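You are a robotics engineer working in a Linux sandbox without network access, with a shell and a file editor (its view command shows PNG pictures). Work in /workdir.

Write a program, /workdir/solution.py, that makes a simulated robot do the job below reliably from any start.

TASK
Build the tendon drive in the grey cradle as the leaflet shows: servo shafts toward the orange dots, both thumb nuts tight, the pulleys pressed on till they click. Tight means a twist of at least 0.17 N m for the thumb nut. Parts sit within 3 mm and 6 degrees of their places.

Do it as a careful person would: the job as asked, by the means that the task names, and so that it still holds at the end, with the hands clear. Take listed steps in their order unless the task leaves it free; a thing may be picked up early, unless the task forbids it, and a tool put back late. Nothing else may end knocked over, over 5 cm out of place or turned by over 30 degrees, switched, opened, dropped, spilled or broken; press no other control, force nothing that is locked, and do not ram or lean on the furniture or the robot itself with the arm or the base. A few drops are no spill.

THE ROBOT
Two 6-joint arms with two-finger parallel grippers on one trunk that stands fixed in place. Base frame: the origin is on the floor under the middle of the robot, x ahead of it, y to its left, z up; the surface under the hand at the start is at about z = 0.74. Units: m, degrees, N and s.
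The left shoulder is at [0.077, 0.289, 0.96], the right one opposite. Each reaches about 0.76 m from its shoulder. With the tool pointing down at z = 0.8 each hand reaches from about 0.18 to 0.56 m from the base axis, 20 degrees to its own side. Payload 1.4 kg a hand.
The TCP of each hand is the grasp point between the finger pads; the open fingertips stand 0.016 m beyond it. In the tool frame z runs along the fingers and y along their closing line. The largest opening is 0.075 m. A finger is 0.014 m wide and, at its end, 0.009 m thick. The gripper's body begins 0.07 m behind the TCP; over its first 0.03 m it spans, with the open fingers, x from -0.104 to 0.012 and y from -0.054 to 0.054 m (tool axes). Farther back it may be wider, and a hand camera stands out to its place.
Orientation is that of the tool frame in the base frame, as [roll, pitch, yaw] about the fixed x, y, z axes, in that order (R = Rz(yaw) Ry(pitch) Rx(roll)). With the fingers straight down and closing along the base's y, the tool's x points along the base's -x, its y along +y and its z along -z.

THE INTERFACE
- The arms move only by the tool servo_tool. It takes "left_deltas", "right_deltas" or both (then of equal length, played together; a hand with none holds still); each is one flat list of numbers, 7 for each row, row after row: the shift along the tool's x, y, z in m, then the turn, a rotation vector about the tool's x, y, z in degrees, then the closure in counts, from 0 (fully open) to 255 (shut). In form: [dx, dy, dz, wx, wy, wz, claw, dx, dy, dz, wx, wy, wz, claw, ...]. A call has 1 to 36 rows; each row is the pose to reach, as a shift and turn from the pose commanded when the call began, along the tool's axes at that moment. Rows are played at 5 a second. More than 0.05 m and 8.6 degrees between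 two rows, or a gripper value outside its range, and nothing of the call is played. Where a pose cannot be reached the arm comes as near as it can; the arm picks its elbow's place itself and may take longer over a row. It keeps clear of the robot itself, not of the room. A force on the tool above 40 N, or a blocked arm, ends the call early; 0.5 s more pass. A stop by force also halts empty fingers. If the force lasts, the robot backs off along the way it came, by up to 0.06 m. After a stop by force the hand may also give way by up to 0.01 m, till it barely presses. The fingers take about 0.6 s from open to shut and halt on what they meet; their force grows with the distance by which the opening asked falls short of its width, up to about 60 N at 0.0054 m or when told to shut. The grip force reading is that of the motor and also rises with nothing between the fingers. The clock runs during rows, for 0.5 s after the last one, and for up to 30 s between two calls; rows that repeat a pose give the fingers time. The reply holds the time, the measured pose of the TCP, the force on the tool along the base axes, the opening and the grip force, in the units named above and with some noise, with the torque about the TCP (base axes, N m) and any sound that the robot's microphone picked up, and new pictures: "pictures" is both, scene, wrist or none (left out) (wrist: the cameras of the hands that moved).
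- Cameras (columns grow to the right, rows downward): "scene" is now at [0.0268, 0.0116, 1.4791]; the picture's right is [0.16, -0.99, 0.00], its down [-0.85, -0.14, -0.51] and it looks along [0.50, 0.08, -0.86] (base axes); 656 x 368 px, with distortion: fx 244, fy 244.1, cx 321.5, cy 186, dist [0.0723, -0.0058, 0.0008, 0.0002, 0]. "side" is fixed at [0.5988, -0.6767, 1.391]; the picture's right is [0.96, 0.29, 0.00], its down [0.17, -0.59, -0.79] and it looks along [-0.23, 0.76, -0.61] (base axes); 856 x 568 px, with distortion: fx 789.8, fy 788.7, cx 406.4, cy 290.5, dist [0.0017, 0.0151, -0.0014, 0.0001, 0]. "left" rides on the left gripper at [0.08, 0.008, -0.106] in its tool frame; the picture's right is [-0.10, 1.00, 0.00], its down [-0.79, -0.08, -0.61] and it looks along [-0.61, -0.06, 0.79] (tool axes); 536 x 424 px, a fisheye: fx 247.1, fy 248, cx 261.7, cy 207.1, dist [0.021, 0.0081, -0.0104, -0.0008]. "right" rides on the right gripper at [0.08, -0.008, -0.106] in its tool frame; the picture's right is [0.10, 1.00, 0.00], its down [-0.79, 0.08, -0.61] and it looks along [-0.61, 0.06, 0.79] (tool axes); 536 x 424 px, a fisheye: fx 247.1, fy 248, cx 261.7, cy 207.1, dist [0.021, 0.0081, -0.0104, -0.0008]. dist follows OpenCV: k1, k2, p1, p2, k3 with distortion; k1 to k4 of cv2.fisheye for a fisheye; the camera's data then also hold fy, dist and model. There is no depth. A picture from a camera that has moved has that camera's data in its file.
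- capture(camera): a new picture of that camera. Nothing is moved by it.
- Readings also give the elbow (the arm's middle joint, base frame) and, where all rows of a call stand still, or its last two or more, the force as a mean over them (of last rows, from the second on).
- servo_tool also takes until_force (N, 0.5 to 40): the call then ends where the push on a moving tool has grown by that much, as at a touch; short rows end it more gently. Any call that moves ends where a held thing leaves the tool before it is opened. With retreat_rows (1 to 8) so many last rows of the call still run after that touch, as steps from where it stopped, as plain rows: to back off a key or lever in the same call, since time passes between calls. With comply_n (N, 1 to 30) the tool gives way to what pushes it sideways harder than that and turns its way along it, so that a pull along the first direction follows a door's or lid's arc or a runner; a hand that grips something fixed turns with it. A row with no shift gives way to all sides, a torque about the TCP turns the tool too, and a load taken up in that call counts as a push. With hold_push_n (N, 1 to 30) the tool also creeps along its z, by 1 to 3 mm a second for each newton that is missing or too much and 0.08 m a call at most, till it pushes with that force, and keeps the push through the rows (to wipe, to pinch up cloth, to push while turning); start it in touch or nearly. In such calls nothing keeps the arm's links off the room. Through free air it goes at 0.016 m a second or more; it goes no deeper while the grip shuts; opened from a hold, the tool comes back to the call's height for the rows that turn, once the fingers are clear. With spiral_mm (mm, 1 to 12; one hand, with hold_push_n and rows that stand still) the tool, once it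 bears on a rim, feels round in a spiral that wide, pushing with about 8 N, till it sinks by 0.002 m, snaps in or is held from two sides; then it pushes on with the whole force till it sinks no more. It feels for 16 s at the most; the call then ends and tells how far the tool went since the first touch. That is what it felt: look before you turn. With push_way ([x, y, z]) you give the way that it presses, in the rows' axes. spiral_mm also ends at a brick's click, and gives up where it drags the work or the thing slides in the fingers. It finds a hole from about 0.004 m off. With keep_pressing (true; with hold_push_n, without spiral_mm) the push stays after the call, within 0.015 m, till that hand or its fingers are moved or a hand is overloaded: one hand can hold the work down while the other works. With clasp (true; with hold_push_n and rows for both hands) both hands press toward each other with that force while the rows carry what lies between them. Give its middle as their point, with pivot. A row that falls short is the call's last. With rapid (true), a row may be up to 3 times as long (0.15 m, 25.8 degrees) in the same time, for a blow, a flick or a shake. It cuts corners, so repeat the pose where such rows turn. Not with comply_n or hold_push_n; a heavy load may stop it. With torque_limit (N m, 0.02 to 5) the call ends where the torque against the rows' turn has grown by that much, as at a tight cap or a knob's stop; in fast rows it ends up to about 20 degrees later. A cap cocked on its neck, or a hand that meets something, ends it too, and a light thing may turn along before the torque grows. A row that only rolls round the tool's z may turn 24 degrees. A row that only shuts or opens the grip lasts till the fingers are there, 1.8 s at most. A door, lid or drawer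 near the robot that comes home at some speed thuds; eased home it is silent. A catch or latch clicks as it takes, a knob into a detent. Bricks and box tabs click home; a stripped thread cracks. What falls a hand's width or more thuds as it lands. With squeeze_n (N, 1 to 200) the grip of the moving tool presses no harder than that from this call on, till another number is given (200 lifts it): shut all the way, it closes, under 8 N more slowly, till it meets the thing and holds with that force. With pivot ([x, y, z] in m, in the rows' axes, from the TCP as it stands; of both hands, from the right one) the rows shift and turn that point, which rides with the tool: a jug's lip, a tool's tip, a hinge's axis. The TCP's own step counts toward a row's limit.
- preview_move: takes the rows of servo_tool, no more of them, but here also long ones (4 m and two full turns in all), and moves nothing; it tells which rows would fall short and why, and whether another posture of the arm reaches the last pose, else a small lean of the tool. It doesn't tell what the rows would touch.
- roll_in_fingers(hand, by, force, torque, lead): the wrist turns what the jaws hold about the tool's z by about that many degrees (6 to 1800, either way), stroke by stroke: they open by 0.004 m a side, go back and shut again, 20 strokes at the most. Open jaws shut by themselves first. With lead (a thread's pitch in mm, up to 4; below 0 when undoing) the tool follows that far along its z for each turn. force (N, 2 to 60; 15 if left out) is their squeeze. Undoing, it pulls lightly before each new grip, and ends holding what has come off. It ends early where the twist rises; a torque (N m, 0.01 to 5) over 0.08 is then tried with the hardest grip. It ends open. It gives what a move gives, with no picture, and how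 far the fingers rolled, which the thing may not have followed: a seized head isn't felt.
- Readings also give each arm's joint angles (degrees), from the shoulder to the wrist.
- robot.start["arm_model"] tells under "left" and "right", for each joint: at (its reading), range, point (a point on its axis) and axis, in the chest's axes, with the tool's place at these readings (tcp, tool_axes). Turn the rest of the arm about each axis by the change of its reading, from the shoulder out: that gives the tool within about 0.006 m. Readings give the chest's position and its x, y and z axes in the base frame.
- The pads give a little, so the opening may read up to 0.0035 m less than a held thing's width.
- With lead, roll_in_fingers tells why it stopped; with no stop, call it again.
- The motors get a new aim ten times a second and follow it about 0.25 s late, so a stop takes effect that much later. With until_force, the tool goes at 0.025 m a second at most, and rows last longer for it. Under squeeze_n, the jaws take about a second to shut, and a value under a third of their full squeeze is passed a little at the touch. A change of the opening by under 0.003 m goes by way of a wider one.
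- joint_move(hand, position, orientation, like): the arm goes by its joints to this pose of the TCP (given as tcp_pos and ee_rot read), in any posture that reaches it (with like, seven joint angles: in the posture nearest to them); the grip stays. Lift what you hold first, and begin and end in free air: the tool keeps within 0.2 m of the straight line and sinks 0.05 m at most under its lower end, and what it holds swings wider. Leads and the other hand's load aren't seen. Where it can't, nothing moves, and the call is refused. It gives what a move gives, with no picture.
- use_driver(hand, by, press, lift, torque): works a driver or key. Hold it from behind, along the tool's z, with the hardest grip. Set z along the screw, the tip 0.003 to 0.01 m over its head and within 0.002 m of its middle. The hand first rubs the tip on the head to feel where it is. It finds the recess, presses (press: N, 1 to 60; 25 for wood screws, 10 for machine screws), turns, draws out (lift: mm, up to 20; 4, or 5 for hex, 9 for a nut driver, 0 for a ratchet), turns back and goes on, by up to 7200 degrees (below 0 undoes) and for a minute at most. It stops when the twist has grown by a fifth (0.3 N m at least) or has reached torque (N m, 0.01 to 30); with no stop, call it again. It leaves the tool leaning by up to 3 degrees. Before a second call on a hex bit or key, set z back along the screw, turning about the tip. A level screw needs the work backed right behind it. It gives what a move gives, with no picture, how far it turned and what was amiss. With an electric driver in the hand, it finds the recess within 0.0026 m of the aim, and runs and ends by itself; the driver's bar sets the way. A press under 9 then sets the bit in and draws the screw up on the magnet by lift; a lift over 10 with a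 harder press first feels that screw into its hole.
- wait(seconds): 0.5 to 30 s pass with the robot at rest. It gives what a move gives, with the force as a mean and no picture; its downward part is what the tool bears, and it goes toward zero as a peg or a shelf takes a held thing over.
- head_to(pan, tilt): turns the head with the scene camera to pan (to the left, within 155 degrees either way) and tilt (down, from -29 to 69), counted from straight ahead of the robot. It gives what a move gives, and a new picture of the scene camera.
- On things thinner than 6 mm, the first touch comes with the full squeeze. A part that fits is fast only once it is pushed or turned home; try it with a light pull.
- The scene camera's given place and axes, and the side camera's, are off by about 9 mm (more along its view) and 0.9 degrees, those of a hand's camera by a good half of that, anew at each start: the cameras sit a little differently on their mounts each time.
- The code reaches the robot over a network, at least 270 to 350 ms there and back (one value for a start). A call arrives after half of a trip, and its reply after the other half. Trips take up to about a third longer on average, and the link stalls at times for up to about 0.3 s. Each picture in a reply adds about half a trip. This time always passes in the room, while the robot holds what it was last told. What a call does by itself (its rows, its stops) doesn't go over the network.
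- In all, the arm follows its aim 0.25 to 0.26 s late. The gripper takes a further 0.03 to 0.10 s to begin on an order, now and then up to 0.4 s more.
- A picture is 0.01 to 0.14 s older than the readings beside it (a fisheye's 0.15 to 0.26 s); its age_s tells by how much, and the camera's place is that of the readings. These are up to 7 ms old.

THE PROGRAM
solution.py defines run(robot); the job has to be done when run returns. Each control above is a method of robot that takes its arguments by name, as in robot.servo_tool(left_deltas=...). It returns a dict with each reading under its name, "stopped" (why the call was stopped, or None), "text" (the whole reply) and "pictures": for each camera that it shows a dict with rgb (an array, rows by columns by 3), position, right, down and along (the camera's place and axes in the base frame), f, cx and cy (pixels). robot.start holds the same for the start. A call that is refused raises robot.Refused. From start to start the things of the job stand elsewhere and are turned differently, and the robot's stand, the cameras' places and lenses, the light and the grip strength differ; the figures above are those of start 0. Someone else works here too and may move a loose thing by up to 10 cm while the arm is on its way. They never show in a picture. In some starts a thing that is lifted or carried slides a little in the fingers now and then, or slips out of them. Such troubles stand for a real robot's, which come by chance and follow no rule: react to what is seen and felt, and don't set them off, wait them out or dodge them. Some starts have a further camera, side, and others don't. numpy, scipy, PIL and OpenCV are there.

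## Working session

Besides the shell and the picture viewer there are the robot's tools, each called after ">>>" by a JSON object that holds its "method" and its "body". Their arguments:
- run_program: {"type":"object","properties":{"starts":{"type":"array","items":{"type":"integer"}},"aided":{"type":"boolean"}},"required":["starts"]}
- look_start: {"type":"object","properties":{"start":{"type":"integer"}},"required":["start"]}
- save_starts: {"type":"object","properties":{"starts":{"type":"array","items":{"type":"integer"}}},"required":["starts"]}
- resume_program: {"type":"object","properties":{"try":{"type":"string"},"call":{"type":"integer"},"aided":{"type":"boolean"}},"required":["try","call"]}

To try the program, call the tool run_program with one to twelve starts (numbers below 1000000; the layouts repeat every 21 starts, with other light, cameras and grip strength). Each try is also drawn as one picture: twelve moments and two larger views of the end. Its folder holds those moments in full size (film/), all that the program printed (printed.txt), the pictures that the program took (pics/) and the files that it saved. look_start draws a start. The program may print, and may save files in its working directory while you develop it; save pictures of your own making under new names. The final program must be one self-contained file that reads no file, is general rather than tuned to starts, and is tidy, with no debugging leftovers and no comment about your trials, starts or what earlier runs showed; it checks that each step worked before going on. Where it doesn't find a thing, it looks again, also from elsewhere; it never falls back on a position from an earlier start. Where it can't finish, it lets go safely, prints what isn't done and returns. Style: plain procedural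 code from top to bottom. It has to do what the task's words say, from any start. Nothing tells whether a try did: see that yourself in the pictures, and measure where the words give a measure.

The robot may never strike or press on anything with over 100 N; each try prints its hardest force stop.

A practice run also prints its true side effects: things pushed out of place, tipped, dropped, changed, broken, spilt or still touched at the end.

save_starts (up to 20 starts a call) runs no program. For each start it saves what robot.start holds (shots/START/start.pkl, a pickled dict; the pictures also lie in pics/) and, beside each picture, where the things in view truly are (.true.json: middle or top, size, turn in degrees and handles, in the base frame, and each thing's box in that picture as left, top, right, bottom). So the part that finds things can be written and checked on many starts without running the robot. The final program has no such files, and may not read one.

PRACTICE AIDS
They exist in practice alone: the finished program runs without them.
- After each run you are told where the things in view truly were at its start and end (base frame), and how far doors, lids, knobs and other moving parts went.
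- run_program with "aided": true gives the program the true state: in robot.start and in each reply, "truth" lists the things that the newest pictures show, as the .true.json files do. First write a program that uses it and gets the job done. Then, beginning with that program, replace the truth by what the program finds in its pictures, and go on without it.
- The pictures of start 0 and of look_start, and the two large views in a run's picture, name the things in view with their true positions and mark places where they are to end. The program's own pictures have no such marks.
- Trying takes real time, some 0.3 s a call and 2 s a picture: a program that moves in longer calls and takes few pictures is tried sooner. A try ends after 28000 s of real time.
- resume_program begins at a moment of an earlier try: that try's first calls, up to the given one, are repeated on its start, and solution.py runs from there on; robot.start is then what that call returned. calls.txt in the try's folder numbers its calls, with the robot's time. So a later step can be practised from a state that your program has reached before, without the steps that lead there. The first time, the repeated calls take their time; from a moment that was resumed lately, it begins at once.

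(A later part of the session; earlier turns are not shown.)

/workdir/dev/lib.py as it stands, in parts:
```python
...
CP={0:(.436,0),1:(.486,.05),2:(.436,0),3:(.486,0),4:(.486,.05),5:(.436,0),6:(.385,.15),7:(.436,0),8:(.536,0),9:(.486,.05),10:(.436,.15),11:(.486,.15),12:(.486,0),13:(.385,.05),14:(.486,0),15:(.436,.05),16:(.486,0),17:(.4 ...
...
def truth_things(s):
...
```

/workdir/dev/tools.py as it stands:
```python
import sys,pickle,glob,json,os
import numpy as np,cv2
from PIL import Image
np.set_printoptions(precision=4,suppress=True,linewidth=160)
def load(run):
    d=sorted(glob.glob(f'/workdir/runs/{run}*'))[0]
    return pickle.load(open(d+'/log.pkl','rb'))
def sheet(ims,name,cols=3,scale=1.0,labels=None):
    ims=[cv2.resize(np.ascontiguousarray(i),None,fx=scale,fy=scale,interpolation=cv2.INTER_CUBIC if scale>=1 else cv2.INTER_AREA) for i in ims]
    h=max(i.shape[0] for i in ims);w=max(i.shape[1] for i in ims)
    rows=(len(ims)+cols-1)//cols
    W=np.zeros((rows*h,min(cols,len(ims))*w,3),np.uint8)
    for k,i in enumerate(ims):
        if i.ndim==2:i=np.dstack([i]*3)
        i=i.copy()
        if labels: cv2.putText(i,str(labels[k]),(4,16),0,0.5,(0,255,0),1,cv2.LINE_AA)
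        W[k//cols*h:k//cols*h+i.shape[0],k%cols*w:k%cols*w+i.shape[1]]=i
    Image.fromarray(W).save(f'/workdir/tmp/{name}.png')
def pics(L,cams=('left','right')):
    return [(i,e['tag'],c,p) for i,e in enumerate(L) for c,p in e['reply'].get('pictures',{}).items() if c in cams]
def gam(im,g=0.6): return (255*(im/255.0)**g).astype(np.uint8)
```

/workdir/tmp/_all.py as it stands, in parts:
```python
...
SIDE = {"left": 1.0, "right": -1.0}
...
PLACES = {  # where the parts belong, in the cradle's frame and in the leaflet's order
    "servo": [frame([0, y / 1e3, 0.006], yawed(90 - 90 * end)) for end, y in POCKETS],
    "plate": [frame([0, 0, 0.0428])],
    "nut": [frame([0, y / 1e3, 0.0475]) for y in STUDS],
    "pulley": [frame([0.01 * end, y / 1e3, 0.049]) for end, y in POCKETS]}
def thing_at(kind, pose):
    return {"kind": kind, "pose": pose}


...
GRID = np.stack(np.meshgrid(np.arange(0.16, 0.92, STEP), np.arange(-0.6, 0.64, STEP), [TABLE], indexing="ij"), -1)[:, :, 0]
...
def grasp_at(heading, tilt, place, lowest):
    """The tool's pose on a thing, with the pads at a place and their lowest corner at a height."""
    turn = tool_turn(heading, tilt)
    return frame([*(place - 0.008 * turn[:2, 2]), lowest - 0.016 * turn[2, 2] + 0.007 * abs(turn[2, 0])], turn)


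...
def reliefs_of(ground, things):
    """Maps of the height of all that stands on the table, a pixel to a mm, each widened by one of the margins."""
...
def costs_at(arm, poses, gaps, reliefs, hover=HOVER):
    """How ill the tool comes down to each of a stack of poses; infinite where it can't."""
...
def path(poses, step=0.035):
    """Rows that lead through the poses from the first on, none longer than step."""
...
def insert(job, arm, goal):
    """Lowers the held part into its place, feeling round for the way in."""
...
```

>>> {"method": "run_program", "body": {"starts": [10,0,13], "aided": true}}

```text
start 10: the program ran to its end; ended at 320 s after 152 calls; force stops 0; side effects: none; picture: runs/007_start10/film.png
truly, at the start (base frame, m): servo middle [0.46, 0.329, 0.765], turned -139.0 degrees; servo middle [0.357, 0.152, 0.765], turned -27.0 degrees; servo middle [0.309, 0.193, 0.765], turned 177.0 degrees; clamp plate middle [0.548, 0.145, 0.756], turned -105.0 degrees; thumb nut middle [0.502, -0.007, 0.746], turned 112.0 degrees; thumb nut middle [0.385, -0.078, 0.746], turned -138.0 degrees; tendon pulley middle [0.406, -0.135, 0.747], turned 80.0 degrees; tendon pulley middle [0.374, 0.245, 0.747], turned -167.0 degrees; tendon pulley middle [0.342, 0.032, 0.747], turned 4.0 degrees; plate rest middle [0.548, 0.145, 0.747], turned -105.0 degrees; folded orange t-shirt middle [0.466, -0.387, 0.792], turned -90.0 degrees; folded orange t-shirt middle [0.466, -0.392, 0.771], turned -89.0 degrees
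truly, at the end (base frame, m): servo middle [0.436, 0.112, 0.771], turned -90.0 degrees; servo middle [0.436, 0.188, 0.771], turned -90.0 degrees; servo middle [0.436, 0.15, 0.771], turned 91.0 degrees; clamp plate middle [0.437, 0.15, 0.785], turned -90.0 degrees; thumb nut middle [0.502, -0.007, 0.746], turned 112.0 degrees; thumb nut middle [0.385, -0.078, 0.746], turned -138.0 degrees; tendon pulley middle [0.406, -0.135, 0.747], turned 80.0 degrees; tendon pulley middle [0.374, 0.245, 0.747], turned -167.0 degrees; tendon pulley middle [0.342, 0.032, 0.747], turned 4.0 degrees; folded orange t-shirt middle [0.466, -0.387, 0.792], turned -90.0 degrees; folded orange t-shirt middle [0.466, -0.392, 0.771], turned -89.0 degrees; folded orange t-shirt middle [0.466, -0.387, 0.75], turned -91.0 degrees
calls 152 sim 320.2 real 244 cpu 52

start 0: the program ran to its end; ended at 293 s after 137 calls; force stops 0; side effects: wh clamp plate is still touched; picture: runs/007_start0/film.png
truly, at the start (base frame, m): servo middle [0.375, 0.268, 0.765], turned 27.0 degrees; servo middle [0.517, -0.002, 0.765], turned -150.0 degrees; servo middle [0.344, -0.042, 0.765], turned -167.0 degrees; clamp plate middle [0.61, 0.054, 0.756], turned -95.0 degrees; thumb nut middle [0.417, -0.233, 0.746], turned -107.0 degrees; thumb nut middle [0.383, -0.167, 0.746], turned -78.0 degrees; tendon pulley middle [0.487, -0.118, 0.747], turned 179.0 degrees; tendon pulley middle [0.591, -0.109, 0.747], turned -72.0 degrees; tendon pulley middle [0.664, -0.085, 0.747], turned -58.0 degrees; plate rest middle [0.61, 0.054, 0.747], turned -95.0 degrees
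truly, at the end (base frame, m): servo middle [0.436, 0.0, 0.771], turned 90.0 degrees; servo middle [0.436, -0.038, 0.771], turned -90.0 degrees; servo middle [0.436, 0.038, 0.771], turned -90.0 degrees; clamp plate middle [0.615, 0.041, 0.756], turned -92.0 degrees; thumb nut middle [0.417, -0.233, 0.746], turned -107.0 degrees; thumb nut middle [0.383, -0.167, 0.746], turned -78.0 degrees; tendon pulley middle [0.487, -0.118, 0.747], turned 179.0 degrees; tendon pulley middle [0.591, -0.109, 0.747], turned -72.0 degrees; tendon pulley middle [0.664, -0.085, 0.747], turned -58.0 degrees; plate rest middle [0.613, 0.051, 0.747], turned -95.0 degrees; leaflet middle [0.818, 0.103, 0.873], turned -93.0 degrees
Traceback (most recent call last):
  File "solution.py", line 1224, in run
    real_run(Logged(robot))
    ~~~~~~~~^^^^^^^^^^^^^^^
  File "solution.py", line 1132, in run
    move_next(job, kind)
    ~~~~~~~~~^^^^^^^^^^^
  File "solution.py", line 1115, in move_next
    fetch(job, move, view)
    ~~~~~^^^^^^^^^^^^^^^^^
  File "solution.py", line 992, in fetch
    raise Setback(f"the fingers missed the {thing['kind']}")
<run_path>.Setback: the fingers missed the plate

calls 137 sim 293.3 real 215 cpu 50

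start 13: the program ran to its end; ended at 147 s after 58 calls; force stops 0; side effects: none; picture: runs/007_start13/film.png
truly, at the start (base frame, m): servo middle [0.572, 0.128, 0.765], turned 153.0 degrees; servo middle [0.492, 0.204, 0.765], turned -37.0 degrees; servo middle [0.29, 0.012, 0.765], turned 103.0 degrees; clamp plate middle [0.501, 0.052, 0.756], turned -88.0 degrees; thumb nut middle [0.286, -0.176, 0.746], turned -29.0 degrees; thumb nut middle [0.335, -0.148, 0.746], turned -166.0 degrees; tendon pulley middle [0.415, -0.208, 0.747], turned -69.0 degrees; tendon pulley middle [0.325, 0.179, 0.747], turned 150.0 degrees; tendon pulley middle [0.369, -0.099, 0.747], turned -3.0 degrees; plate rest middle [0.501, 0.052, 0.747], turned -88.0 degrees; folded orange t-shirt middle [0.416, -0.487, 0.792], turned -90.0 degrees; folded orange t-shirt middle [0.416, -0.492, 0.771], turned -89.0 degrees; folded orange t-shirt middle [0.416, -0.487, 0.75], turned -91.0 degrees
truly, at the end (base frame, m): servo middle [0.572, 0.128, 0.765], turned 153.0 degrees; servo middle [0.386, 0.088, 0.771], turned -90.0 degrees; servo middle [0.29, 0.012, 0.765], turned 103.0 degrees; clamp plate middle [0.501, 0.052, 0.756], turned -88.0 degrees; thumb nut middle [0.286, -0.176, 0.746], turned -29.0 degrees; thumb nut middle [0.335, -0.148, 0.746], turned -166.0 degrees; tendon pulley middle [0.415, -0.208, 0.747], turned -69.0 degrees; tendon pulley middle [0.325, 0.179, 0.747], turned 150.0 degrees; tendon pulley middle [0.369, -0.099, 0.747], turned -3.0 degrees; plate rest middle [0.501, 0.052, 0.747], turned -88.0 degrees; folded orange t-shirt middle [0.416, -0.487, 0.792], turned -90.0 degrees; folded orange t-shirt middle [0.416, -0.492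, 0.771], turned -89.0 degrees; folded orange t-shirt middle [0.416, -0.487, 0.75], turned -91.0 degrees
m, pose_at(arm["hand"], wanted + np.where(way, way * np.clip(way * (aim - now), FRICTION, 5 * FRICTION), aim - now)), step)
    ~~^^^^^^^^^^^^^^^^^^^^^^^^^^^^^^^^^^^^^^^^^^^^^^^^^^^^^^^^^^^^^^^^^^^^^^^^^^^^^^^^^^^^^^^^^^^^^^^^^^^^^^^^^^^^^^^^^^^^^^^^^^^^^^
  File "solution.py", line 737, in go
    play(arm, path([aim_of(arm), goal], step) + [goal])
    ~~~~^^^^^^^^^^^^^^^^^^^^^^^^^^^^^^^^^^^^^^^^^^^^^^^
  File "solution.py", line 723, in play
    raise Setback(f"the {hand} arm was stopped: {arm['reply']['stopped'] or 'out of reach'}")
<run_path>.Setback: the left arm was stopped: out of reach

calls 58 sim 146.8 real 104 cpu 28
```

```bash
cd /workdir; cut -c1-190 runs/007_start10/notes.txt | grep -v survey | head -150
```

```text
7 16s left cradle 0.91 [-6.3 -2.9 -1.7]
7 16s   solved [444.2 149.5] [ 1.1  0.  -0.1 -0.3 -1.5  0.3 -1.2 -0.   0.   0.  -0.   0.   0. ] worst 0.1
9 23s left cradle 0.9 [-0.8  1.1 -0. ]
9 23s   solved [444.1 151.4] [ 0.5 -0.1 -0.1 -0.3 -1.4  0.3 -2.1 -0.   0.  -0.  -0.  -0.  -0. ] worst 0.4
12 32s left cradle 0.93 [ 0.8  1.2 -0.3]
12 32s   solved [443.7 152. ] [ 0.3 -0.1 -0.3 -0.  -1.5  0.1 -2.4 -0.   0.  -0.   0.  -0.  -0. ] worst 1.2
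16 45s right cradle 0.85 [-11.8  16.5   9.7]
16 45s   solved [436.3 140.4] [-1.5  1.7 -0.8  0.8 -1.8  0.1 -2.3 -1.1  0.5 -0.2  2.7  1.2 -5.5] worst 1.2
18 53s right cradle 0.87 [0.6 0.7 2.3]
18 53s   solved [437.2 141.1] [-0.9  1.6 -0.7  0.6 -1.8  0.2 -1.9 -1.3  0.8 -0.6  2.7  0.7 -6.2] worst 1.1
21 64s right cradle 0.89 [ 3.9 -0.3  0.2]
21 64s   solved [436.5 140.5] [-1.3  1.7 -0.8  0.7 -1.8  0.1 -2.2 -1.2  0.9 -0.8  3.1  0.9 -5.7] worst 2.9
24 74s CHECKPOINT servo
25 75s MOVE servo [309. 187.] -93 left tilt 0 width 19.6 -> 1 [437. 141.] 179 cost 1.2
27 84s   inspect 0.73 [ 0.3 -0.4 -0.7] 1
27 84s MOVE servo [309. 187.] -94 left tilt 0 width 19.6 -> 1 [437. 141.] 179 cost 1.2
29 90s   hover 0.78 [310.3 187.4 737.7] [ 0.9  0.5 -1.6] -93.7
31 92s     settled 2 [ 0.   0.7 -0.8] 0.22
34 96s     settled 3 [-0.3  0.8  0.5] 0.08
35 98s   gripped 18.8 19.6 57.2 [-1.2  1.   1. ]
37 101s     load 0.94 [ 0.   0.  -1.7] [-0.5  0.2  0.3] gap 18.8
37 101s CHECKPOINT held
39 106s     work 0.89 [ 0.5  0.8 -0.8] [ 0.  -0.2  0. ]
39 106s     load 0.8 [ 0.1 -0.1 -0.2] [0.3 0.1 0.1] gap 18.8
43 112s     settled 4 [ 0.2 -0.3  2.5] 0.11
44 113s     work 0.88 [-0.1  0.1 -0.5] [0. 0. 0.]
44 113s     load 0.61 [1.  0.3 2.8] [0.1 2.6 0.4] gap 18.8
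44 113s   lined [-2.  -0.4 -0.4] [ 0.3 -2.5 -0.5]
47 118s     settled 3 [-0.7 -0.2  0.1] 0.45
48 119s     work 0.91 [ 0.  -0.3  0.3] [-0.1  0.  -0. ]
48 119s     load 0.57 [-0.1 -0.1  0.1] [0.2 0.2 0.2] gap 18.8
48 119s   lined [-0.7 -0.3  0.3] [-0.1 -0.2 -0.3]
52 125s     settled 4 [-0.9  0.6 -1.3] 0.14
53 126s     work 0.9 [-0.8 -0.8 -0.1] [ 0.1  0.1 -0.1]
53 126s     load 0.59 [-0.2 -0.1  0.1] [0.2 0.1 0.1] gap 18.8
53 126s   lined [-1.6 -0.3 -1.5] [ 0.1 -0.4 -0.3]
54 129s     down [-3.2  0.5  8.5] [-0.  -0.7  0. ] F [0.4, -0.5, 0.6] T [-0.03, 0.1, -0.03] ["left joints allow a turn about the tool's z of: [140.0, -90.0]"]
55 131s     pushed [-3.   0.5  2.9] [-0.  -0.8  0. ] F [-1.1, -0.3, 8.6] T [0.05, 0.1, 0.0] ["left joints allow a turn about the tool's z of: [140.0, -90.0]"]
56 132s     work 0.89 [-0.3 -0.5  0.8] [-0.1 -0.  -0. ]
56 132s     load 0.69 [-0.7 -0.1  0.6] [ 0.   0.6 -0.2] gap 18.8
56 132s     seen [-2.8 -0.2  3.2] [ 0.1 -1.3  0.3] F [-1.1, 0.4, 8.9] T [0.05, 0.16, -0.01] ["left joints allow a turn about the tool's z of: [140.0, -90.0]"]
62 144s MOVE servo [356. 145.] 62 left tilt 0 width 19.6 -> 2 [437. 179.] -1 cost 5.7
64 153s   inspect 0.61 [ 0.4 -0.8  0.1] 1
64 153s MOVE servo [356. 144.] 61 left tilt 0 width 19.6 -> 2 [437. 179.] -1 cost 5.7
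66 157s   hover 0.66 [356.5 143.9 740.5] [0.1 0.2 0.4] 61.4
67 159s     settled 1 [-0.   0.3 -0. ] 0.2
68 161s     settled 1 [-0.6  0.3 -0.9] 0.33
69 162s   gripped 18.5 19.6 56.7 [-0.4  0.2 -1. ]
71 165s     load 0.84 [-0.3  0.1 -0.2] [0.2 0.1 0.4] gap 18.5
71 165s CHECKPOINT held
73 170s     work 0.86 [ 0.3 -0.3 -0.4] [ 0.1 -0.2 -0. ]
73 170s     load 0.29 [-0.1  0.1  0.1] [-0.  -0.2  0.1] gap 18.5
76 175s     settled 3 [ 0.4 -0.4  0.3] 0.21
77 176s     work 0.85 [-0.5 -0.6 -0.7] [-0.1  0.1 -0.1]
77 176s     load 0.37 [-0.3 -0.   0.1] [0.1 0.4 0.1] gap 18.5
77 176s   lined [-0.1 -1.  -0.4] [-0.2  0.1  0. ]
81 182s     settled 4 [ 0.1  0.1 -1. ] 0.11
82 183s     work 0.86 [ 0.1 -0.   0.5] [-0. -0.  0.]
82 183s     load 0.37 [-0.2 -0.3 -0.1] [ 0.4  0.7 -0.1] gap 18.5
82 183s   lined [ 0.5  0.  -0.5] [-0.1 -0.2  0.1]
83 186s     down [-0.5  0.4  8.8] [ 0.  -0.   0.1] F [-0.2, -0.9, 0.7] T [0.01, 0.05, -0.01] ["left joints allow a turn about the tool's z of: [140.0, -100.0]"]
84 188s     pushed [-0.1  0.2  0.1] [ 0.  -0.   0.1] F [0.8, 0.2, 9.0] T [0.04, 0.08, -0.01] ["left joints allow a turn about the tool's z of: [140.0, -100.0]"]
85 189s     work 0.83 [-0.4  0.1  0.6] [0.  0.1 0. ]
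85 189s     load 0.34 [ 0.2 -0.2 -0.4] [ 0.   0.4 -0.1] gap 18.5
85 189s     seen [-0.5  0.3  0.7] [0.  0.1 0.1] F [0.4, -0.2, 8.4] T [0.02, 0.16, 0.01] ["left joints allow a turn about the tool's z of: [140.0, -100.0]"]
91 201s MOVE servo [464. 321.] -52 left tilt 0 width 19.6 -> 0 [436. 103.] -1 cost 5.8
93 210s   inspect 0.79 [0.2 0.2 0.6] 1
93 210s MOVE servo [465. 321.] -50 left tilt 0 width 19.6 -> 0 [436. 103.] -1 cost 5.8
95 213s   hover 0.73 [464.5 320.3 742.1] [-0.2 -0.4  1.5] -50.9
97 216s     settled 2 [-0.5  0.6 -1.5] 0.23
101 222s     settled 4 [ 0.2 -0.6  0.1] 0.23
102 223s   gripped 18.9 19.6 57.3 [ 0.5 -1.4  0.3]
104 226s     load 0.71 [-1.4  0.1  0.9] [ 0.1 -0.1 -0.1] gap 18.9
104 226s CHECKPOINT held
106 231s     work 0.83 [ 0.7  0.6 -1.3] [ 0.  -0.2 -0. ]
106 231s     load 0.76 [-0.4 -0.   0.3] [ 0.   0.3 -0. ] gap 18.9
109 236s     settled 3 [ 0.7 -0.1 -0.1] 0.14
110 237s     work 0.84 [-0.5 -0.4 -0.4] [ 0.1  0.  -0.1]
110 237s     load 0.49 [ 0.1 -0.1  0. ] [ 0.4  0.5 -0. ] gap 18.9
110 237s   lined [-0.1 -0.8 -0.5] [-0.3  0.5  0.1]
111 240s     down [-0.6 -0.6  8.2] [-0.1  0.1  0.1] F [0.6, 0.2, 0.6] T [0.0, 0.08, -0.02] ["left joints allow a turn about the tool's z of: [150.0, -90.0]"]
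112 242s     pushed [-0.5 -0.6 -0.6] [-0.2 -0.   0.1] F [0.9, 0.5, 6.8] T [0.02, 0.02, -0.01] ["left joints allow a turn about the tool's z of: [150.0, -90.0]"]
113 244s     work 0.81 [-0.1  0.6  0.9] [-0.1  0.   0.1]
113 244s     load 0.43 [ 0.2 -0.2 -0.2] [ 0.1 -0.4 -0.2] gap 18.9
113 244s     seen [-0.5 -0.1  0.6] [-0.3 -0.4  0.4] F [1.5, 0.7, 7.2] T [0.06, 0.09, 0.03] ["left joints allow a turn about the tool's z of: [150.0, -90.0]"]
116 249s CHECKPOINT plate
119 255s MOVE plate [551. 134.] -17 left tilt 0 width 46.8 -> 0 [437. 141.] -1 cost 6.2
121 264s   inspect 0.94 [-1.3 -2.5  0.9] 1
121 264s MOVE plate [550. 131.] -17 left tilt 0 width 46.8 -> 0 [437. 141.] -1 cost 6.2
123 269s   hover 0.91 [549.9 131.3 755.2] [ 0.3  0.2 -0.3] -16.8
124 271s     settled 1 [-0.7  0.7 -0.9] 0.31
128 276s     settled 4 [ 1.2 -0.1  1.1] 0.36
129 278s   gripped 44.8 46.8 56.9 [ 0.5 -0.5  1.8]
131 281s     load 0.72 [ 0.8 -0.1 -2. ] [-0.4  0.1  0.2] gap 44.8
131 281s CHECKPOINT held
133 286s     work 0.82 [-0.  -0.4 -0.4] [-0.1  0.3  0.2]
133 286s     load 0.78 [-0. -0.  0.] [-0.4  0.   0. ] gap 44.8
136 290s     settled 3 [-0.5 -0.4 -0.1] 0.17
137 292s     work 0.83 [ 0.1 -0.4 -0.3] [ 0.  -0.1 -0.1]
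137 292s     load 0.75 [ 0.  -0.  -0.1] [-0.3 -0.   0. ] gap 44.8
137 292s   lined [-0.4 -0.7 -0.3] [ 0.1 -0.3 -0. ]
140 296s     settled 3 [ 0.6 -0.5  0.2] 0.2
141 298s     work 0.82 [-0.  -0.8  0.1] [ 0.1 -0.  -0.1]
141 298s     load 0.75 [-0. -0. -0.] [-0.2  0.   0. ] gap 44.8
141 298s   lined [ 0.6 -1.4  0.4] [ 0.  -0.3 -0.1]
142 300s     settled 1 [ 0.1 -0.2 -0.2] 0.17
143 301s     work 0.85 [-0.1 -0.4  0.3] [-0.1 -0.1 -0. ]
143 301s     load 0.76 [-0. -0.  0.] [-0.2  0.  -0. ] gap 44.8
143 301s   lined [-0.1 -0.5  0.1] [ 0.1 -0.3 -0.1]
144 304s     down [-0.6 -0.3  8.1] [ 0.2 -0.2 -0.1] F [0.0, -1.3, -0.7] T [0.08, 0.04, 0.08] ["left joints allow a turn about the tool's z of: [50.0, -190.0]"]
145 306s     pushed [ 1.  -0.6 -0.3] [-0.2 -0.3 -0.1] F [-4.6, 0.9, 7.3] T [-0.31, -0.15, -0.04] ["left joints allow a turn about the tool's z of: [50.0, -190.0]"]
146 307s     work 0.84 [-0.5  0.1  0.6] [ 0.   0.1 -0. ]
146 307s     load 0.83 [0.1 0.  0.1] [ 0.1 -0.1  0. ] gap 44.8
146 307s     seen [ 0.6 -0.5  0.2] [-0.3 -0.1 -0.1] F [-4.3, 1.4, 7.2] T [-0.21, -0.17, -0.02] ["left joints allow a turn about the tool's z of: [50.0, -190.0]"]
152 320s CHECKPOINT end
```

```bash
cd /workdir; tail -28 runs/007_start0/notes.txt | cut -c1-170 | head -14; echo; grep -v '^ *File\|~~' runs/007_start13/notes.txt | tail -14 | cut -c1-170; ls runs/007_start0/v1[23]*; cat > dev/rl.py <<'E'
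import sys,pickle,glob
L=pickle.load(open(glob.glob(f'/workdir/runs/{sys.argv[1]}/log.pkl')[0],'rb'))
C={e['call']:e for e in L if 'call' in e}
for k in sys.argv[2:]:
    e=C[int(k) if int(k)>0 else max(C)];print(e['name'],{a:(b if 'deltas' not in a else len(b)//7) for a,b in e['words'].items()});print(e['reply']['text'])
E
python3 dev/rl.py 007_start13 0
```

```text
121 255s     down [-2.5 -0.5  6.3] [-0.4  0.4 -0.1] F [-1.2, 1.7, -1.4] T [-0.06, -0.01, -0.04] ["left joints allow a turn about the tool's z of: [160.0, -70.0]"]
122 257s     pushed [-2.3 -1.   0.1] [-0.4  0.4 -0.2] F [-0.6, 0.0, 7.6] T [-0.03, 0.24, -0.01] ["left joints allow a turn about the tool's z of: [160.0, -70.0]"]
123 258s     work 0.77 [0.8 0.3 1.4] [-0. -0.  0.]
123 258s     load 0.43 [ 0.2 -0.2 -0.2] [ 0.   0.9 -0.4] gap 18.8
123 258s     seen [-2.2 -1.   1.7] [-0.6  1.2  0.2] F [0.0, -0.4, 7.9] T [0.04, 0.27, 0.0] ["left joints allow a turn about the tool's z of: [160.0, -70.0]"]
126 264s CHECKPOINT plate
129 271s survey [('pl', 612.0, 55.0, 0.97), ('re', 612.0, 55.0, 0), ('pu', 597.0, -108.0, 1.0), ('pu', 490.0, -118.0, 1.0), ('pu', 670.0, -85.0, 0.82), ('nu', 422.0, -232
129 271s MOVE plate [612.  55.] -5 left tilt 45 width 28.9 -> None [448. 232.] 90 cost 16.6
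131 280s   inspect 0.81 [ 2.9 -1.4 -0.2] 0
131 280s MOVE plate [614.  54.] -5 left tilt 45 width 28.9 -> None [448. 264.] 90 cost 16.6
133 287s   hover 0.7 [614.9  55.3 754.7] [0.6 1.8 0.4] -4.6
134 289s     settled 1 [-0.8  0.4 -0.2] 0.21
135 290s     settled 1 [-0.2 -1.   0. ] 0.15
136 292s   gripped 0.0 28.9 46.0 [ 6.9 -3.6  7. ]

55 140s   inspect 0.8 [ 0.9 -4.6  1.1] 0
55 140s MOVE servo [283.   4.] -168 left tilt 30 width 19.6 -> 1 [379.  44.] 179 cost 9.0
57 145s   hover 0.78 [281.4   4.8 744.7] [-1.3  0.6  3.6] -168.1
58 147s Traceback (most recent call last):
    real_run(Logged(robot))
    move_next(job, kind)
    fetch(job, move, view)
    settle(arm, raised(target, 0.025), 0.002)
    steer(arm, goal)
    go(arm, pose_at(arm["hand"], wanted + np.where(way, way * np.clip(way * (aim - now), FRICTION, 5 * FRICTION), aim - now)), step)
    play(arm, path([aim_of(arm), goal], step) + [goal])
    raise Setback(f"the {hand} arm was stopped: {arm['reply']['stopped'] or 'out of reach'}")
<run_path>.Setback: the left arm was stopped: out of reach

runs/007_start0/v120_line.jpg
runs/007_start0/v123_seated.jpg
runs/007_start0/v129_survey.jpg
runs/007_start0/v131_inspect.jpg
runs/007_start0/v133_hover.jpg
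servo_tool {'left_deltas': 3}
time_s: 146.8
left_tcp_pos: [0.2829, -0.004, 0.8197]
left_ee_rot: [177.8, 31.9, -176.7]
left_wrist_force: [2.2, -3.9, -0.5]
left_torque: [0.14, 0.11, -0.06]
left_finger_gap: 0.0338
left_grip_force: 0.0
left_joint angles: [61.1, 25.4, 0.0, 112.8, 29.0, 119.6, 61.6]
left_elbow: [0.1233, 0.1824, 1.1983]
left hand out of reach, approached as far as the arm can: row 2 (row 2: the arm would meet the robot's body; short by 0.008 m and 0.0 degrees)
right_tcp_pos: [0.2498, -0.2894, 1.1197]
right_ee_rot: [-180.0, 25.1, -179.7]
right_wrist_force: [-0.8, 0.2, -0.6]
right_torque: [0.03, 0.0, 0.02]
right_finger_gap: 0.0752
right_grip_force: 0.1
right_joint angles: [3.7, -21.1, 0.0, 88.4, 87.6, 91.4, 3.0]
right_elbow: [-0.0165, -0.3027, 1.206]
left joints allow a turn about the tool's z of: [120.0, -50.0]
chest position: [0.0001, 0.0, 0.9601]
chest axes: [[1.0, 0.0, 0.0], [0.0, 1.0, 0.0], [0.0, 0.0, 1.0]]
head pan, tilt: [0.0, 56.0]
```

```bash
cd /workdir; cat > dev/sv.py <<'E'
import sys;sys.path.insert(0,'/workdir/dev')
from tools import *
# sv.py run crop(x,y,w,h or -) scale cols names...
run,crop,scale,cols=sys.argv[1:5];ims=[];lab=[]
for n in sys.argv[5:]:
    r=run
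    if ':' in n: r,n=n.split(':')
    f=sorted(glob.glob(f'/workdir/runs/{r}/v{n}*.jpg')+glob.glob(f'/workdir/runs/{r}/{n}*.png'))[0];im=np.array(Image.open(f).convert('RGB'))
    if crop!='-': x,y,w,h=map(int,crop.split(','));im=im[y:y+h,x:x+w]
    ims.append(im);lab.append(os.path.basename(f))
sheet(ims,'a',int(cols),float(scale),lab)
E
python3 dev/sv.py 007_start10 280,170,520,460 1 3 029 037 039 044 056 077
```

```text
Traceback (most recent call last):
  File "/workdir/dev/sv.py", line 8, in <module>
    f=sorted(glob.glob(f'/workdir/runs/{r}/v{n}*.jpg')+glob.glob(f'/workdir/runs/{r}/{n}*.png'))[0];im=np.array(Image.open(f).convert('RGB'))
      ~~~~~~~~~~~~~~~~~~~~~~~~~~~~~~~~~~~~~~~~~~~~~~~~~~~~~~~~~~~~~~~~~~~~~~~~~~~~~~~~~~~~~~~~~~^^^
IndexError: list index out of range
```

View /workdir/tmp/a.png

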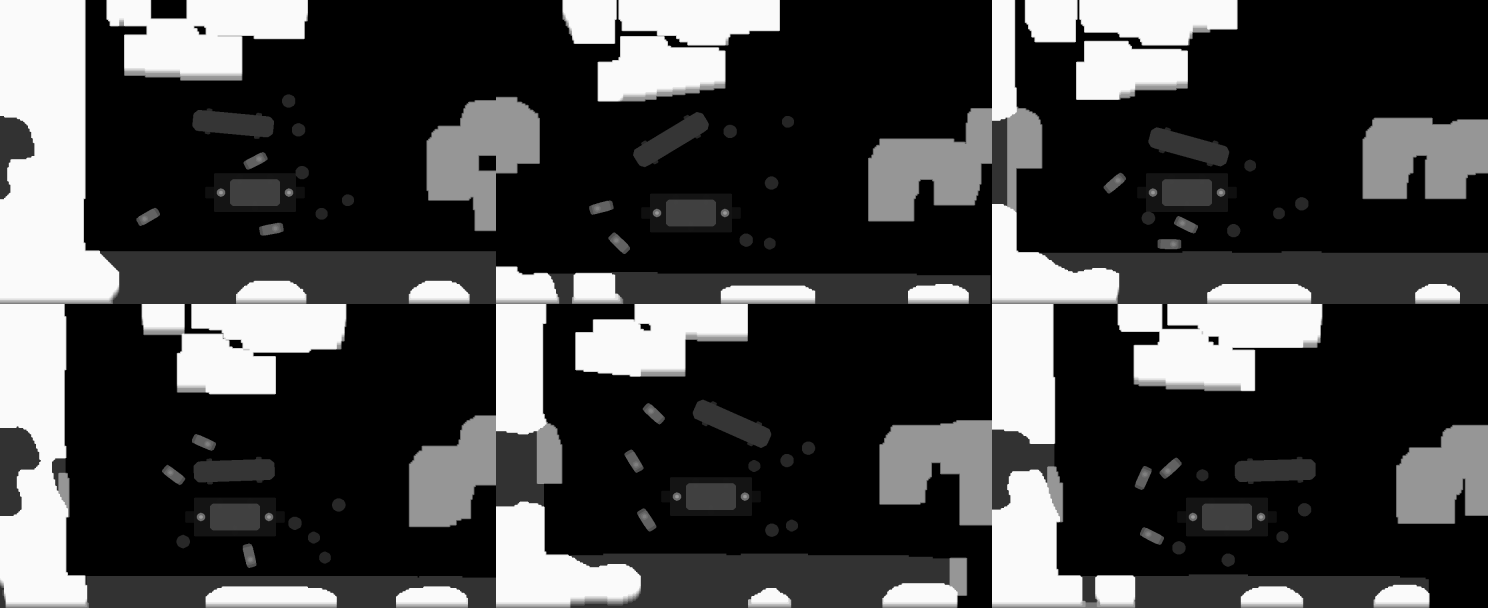

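```bash
cd /workdir; sed -i '2a os.system("rm -f /workdir/tmp/a.png")' dev/sv.py; python3 dev/sv.py 007_start10 280,170,520,460 1 3 029 037 044 053 056 077
```

```text
(no output)
```

View /workdir/tmp/a.png

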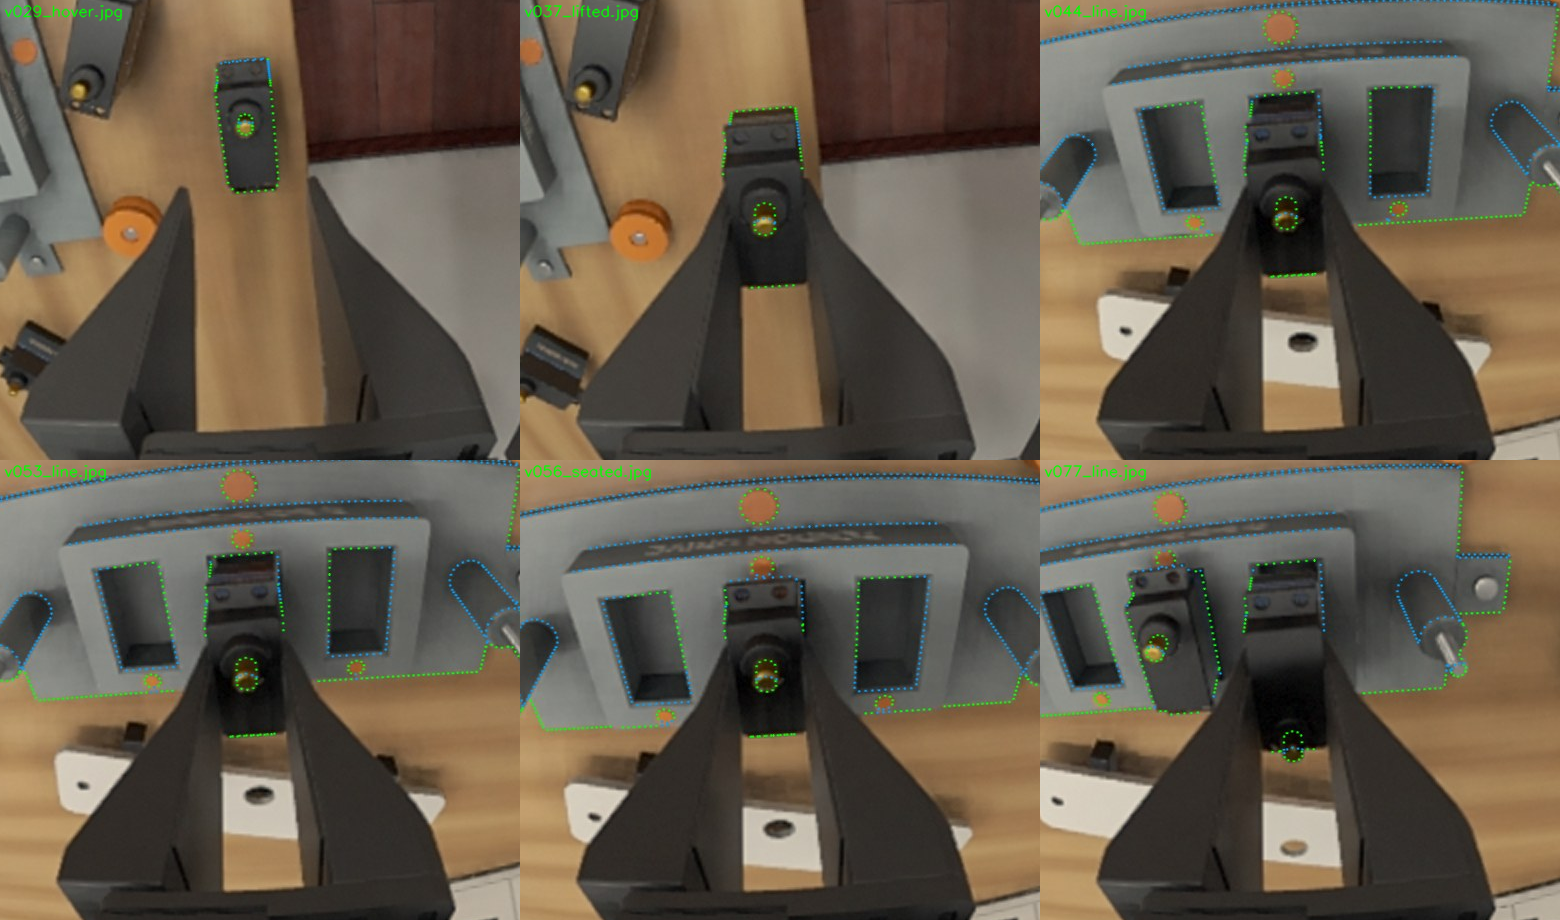

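```bash
cd /workdir; ls runs/007_start0/film runs/007_start0/pics | tail -22; python3 dev/rl.py 007_start0 135 136 | grep 'left_\|servo_tool'; python3 dev/sv.py 007_start0 - 0.7 2 131 133
```

```text
118_left.json
118_left.png
121_left.json
121_left.png
128_left.json
128_left.png
131_left.json
131_left.png
136_left.json
136_left.png
142_left.json
142_left.png
147_left.json
147_left.png
151_left.json
151_left.png
157_scene.json
157_scene.png
159_left.json
159_left.png
162_left.json
162_left.png
servo_tool {'left_deltas': 3}
left_tcp_pos: [0.6089, 0.0752, 0.7702]
left_ee_rot: [-179.2, 44.0, 147.3]
left_wrist_force: [0.3, 0.7, 1.2]
left_torque: [0.0, 0.0, -0.03]
left_finger_gap: 0.0338
left_grip_force: 0.0
left_joint angles: [20.3, 57.6, 0.0, 76.4, 2.8, 80.7, -9.0]
left_elbow: [0.2912, 0.2177, 1.1004]
servo_tool {'left_deltas': 2}
left_tcp_pos: [0.6161, 0.0726, 0.7771]
left_ee_rot: [-179.9, 45.4, 146.6]
left_wrist_force: [2.3, -1.0, 1.4]
left_mean force: [-0.26, 0.07, 1.43]
left_torque: [-0.07, -0.1, -0.01]
left_finger_gap: 0.0
left_grip_force: 46.0
left_joint angles: [20.3, 57.7, 0.0, 75.3, 2.4, 80.6, -9.2]
left_elbow: [0.2912, 0.2177, 1.1004]
```

View /workdir/tmp/a.png

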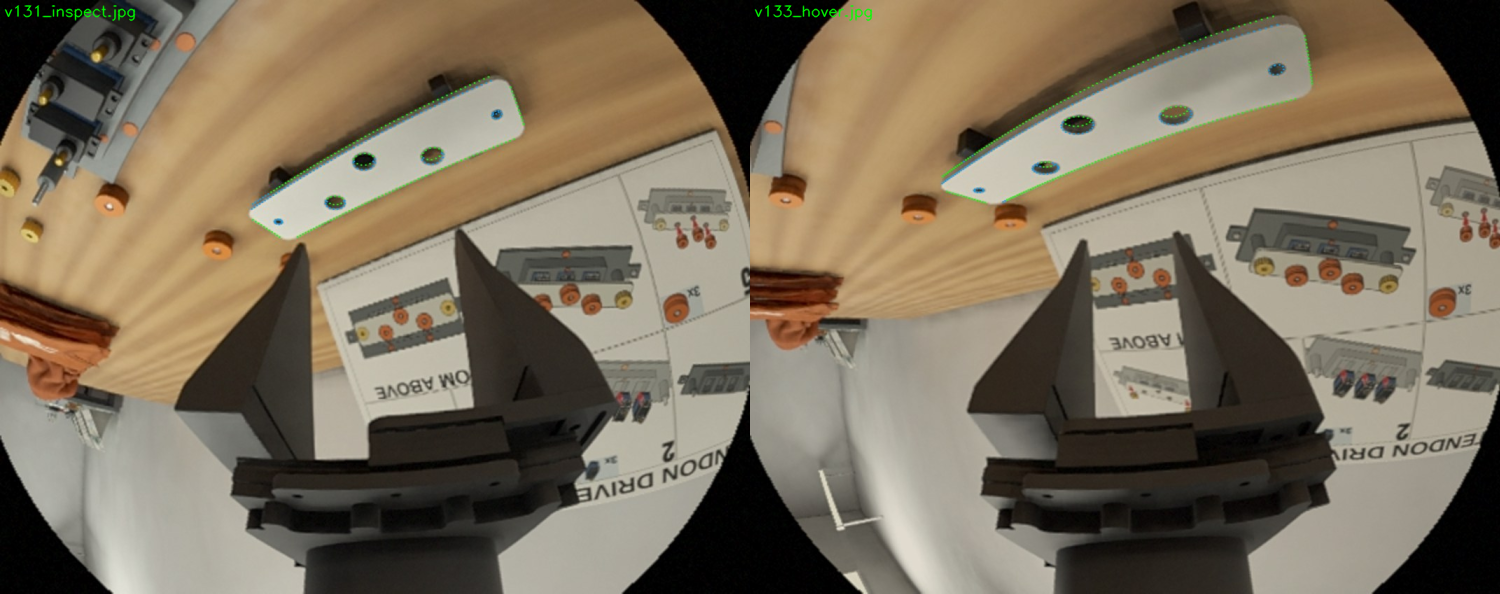

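```bash
cd /workdir; cat > tmp/t22.py <<'E'
import sys;sys.path.insert(0,'/workdir/dev')
from lib import *
for s in range(21):
    T=truth_things(s);cx,cy=CP[s];ground=np.zeros(GRID.shape[:2],np.float32)
    t=[t for t in T if t['kind']=='plate'][0];O=[o for o in T if o is not t and o['kind'] not in('servo',)]+[thing_at('servo',T[0]['pose']@p) for p in PLACES['servo']]
    R=reliefs_of(ground,O);out=[]
    for alongs in ((0,),(-20,20),(-40,40),(-85,85)):
        best='-'
        for skew in range(0,50,3):
            opts=[(h,hd,sg,tilt,al) for h in SIDE for hd in (-90,90) for sg in(-1,1) for tilt in (-30,-20,0,20,30,40,45,50) for al in alongs]
            c=np.concatenate([costs_at(dict(hand=h,offsets=np.zeros(6)),np.array([t['pose']@grasp_at(hd+sg*skew,tilt,(0,al/1e3),-0.004) for hh,hd,sg,tilt,al in opts if hh==h]),0.07,R,0.035) for h in SIDE])
            if np.isfinite(c.min()):
                o=opts[c.argmin()];best='%s skew %2d tilt %3d (%.0f)'%(o[0][0],skew,o[3],c.min());break
        out.append(best.ljust(24))
    print('%2d'%s,*out)
E
python3 tmp/t22.py
```

```text
 0 l skew 12 tilt  50 (1)   r skew  9 tilt  50 (1)   r skew  6 tilt  50 (3)   r skew  0 tilt  50 (2)  
 1 l skew  0 tilt  50 (1)   l skew  0 tilt  50 (1)   l skew  0 tilt  50 (1)   l skew  0 tilt  50 (1)  
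 2 l skew  0 tilt  50 (1)   l skew  0 tilt  50 (1)   l skew  0 tilt  50 (2)   r skew  0 tilt  50 (1)  
 3 r skew  0 tilt  45 (0)   r skew  0 tilt  45 (0)   r skew  0 tilt  45 (1)   r skew  0 tilt  40 (1)  
 4 -                        l skew 42 tilt  50 (10)  r skew 18 tilt  50 (10)  r skew  0 tilt  50 (2)  
 5 l skew  0 tilt  45 (0)   l skew  0 tilt  40 (0)   l skew  0 tilt  45 (1)   l skew  0 tilt  40 (1)  
 6 l skew  0 tilt  30 (0)   l skew  0 tilt  30 (0)   l skew  0 tilt  30 (1)   l skew  0 tilt  30 (1)  
 7 l skew  0 tilt  30 (0)   l skew  0 tilt  30 (0)   l skew  0 tilt  30 (1)   l skew  0 tilt  30 (1)  
 8 r skew 30 tilt  50 (1)   r skew 30 tilt  50 (1)   r skew 30 tilt  50 (1)   l skew 27 tilt  50 (1)  
 9 l skew 12 tilt  50 (1)   l skew  9 tilt  50 (2)   l skew  9 tilt  50 (6)   l skew  9 tilt  50 (4)  
10 r skew  0 tilt  50 (1)   r skew  0 tilt  50 (0)   r skew  0 tilt  50 (1)   r skew  0 tilt  45 (1)  
11 l skew  3 tilt  50 (2)   l skew  3 tilt  50 (1)   l skew  3 tilt  50 (3)   l skew  3 tilt -30 (2)  
12 l skew  9 tilt  50 (1)   l skew  3 tilt  50 (1)   l skew  0 tilt  50 (2)   l skew  0 tilt  50 (1)  
13 l skew  0 tilt  30 (0)   l skew  0 tilt  30 (0)   l skew  0 tilt  30 (1)   l skew  0 tilt  40 (1)  
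14 l skew  6 tilt  50 (1)   l skew  3 tilt  50 (1)   l skew  0 tilt  50 (3)   l skew  0 tilt  50 (2)  
15 l skew  0 tilt  50 (0)   l skew  0 tilt  50 (0)   l skew  0 tilt  50 (1)   l skew  0 tilt  50 (1)  
16 r skew  9 tilt  50 (1)   r skew  9 tilt  50 (1)   r skew  9 tilt  50 (1)   r skew  9 tilt  50 (1)  
17 r skew  0 tilt  50 (1)   r skew  0 tilt  50 (0)   r skew  0 tilt  50 (1)   r skew  0 tilt  45 (1)  
18 l skew  0 tilt  30 (0)   l skew  0 tilt  40 (0)   l skew  0 tilt  40 (1)   l skew  0 tilt  40 (1)  
19 l skew  0 tilt  45 (0)   l skew  0 tilt  40 (0)   r skew  0 tilt  40 (1)   l skew  0 tilt  40 (1)  
20 l skew  0 tilt  45 (0)   l skew  0 tilt  45 (0)   l skew  0 tilt  45 (1)   l skew  0 tilt  40 (1)  
```

```bash
cd /workdir && ls && ls dev dev/src tmp | head -100 && wc -l dev/src/*.py dev/devtail.py
```

```text
dev
pics
runs
shots
solution.py
start0
tmp
dev:
base.py
build.py
bundle.py
bundle2.py
devtail.py
e1.py
e2.py
e3.py
exp_lib.py
lib.py
models.py
rl.py
shapes_param.py
src
sv.py
tools.py
vis.py
vtools.py

dev/src:
1_geometry.py
2_shapes.py
3_vision.py
4_planning.py
5_arms.py
6_survey.py
7_handling.py
8_run.py

tmp:
_all.py
a.png
b.png
cols.npy
cradles.pkl
crop.png
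fing.pkl
kin0.py
leaf.png
o1.txt
o2.txt
ortho.png
poses.pkl
scene0.png
scene18.png
scene9.png
side0.png
side12.png
side18.png
side6.png
t1.py
t10.py
t11.py
t12.py
t13.py
t14.py
t15.py
t16.py
t17.py
t18.py
t19.py
t2.py
t20.py
t21.py
t22.py
t23.py
t24.py
t3.py
t4.py
t5.py
t6.py
t7.py
t8.py
t9.py
  117 dev/src/1_geometry.py
  117 dev/src/2_shapes.py
  272 dev/src/3_vision.py
  158 dev/src/4_planning.py
  146 dev/src/5_arms.py
  107 dev/src/6_survey.py
  181 dev/src/7_handling.py
   37 dev/src/8_run.py
   95 dev/devtail.py
 1230 total
```

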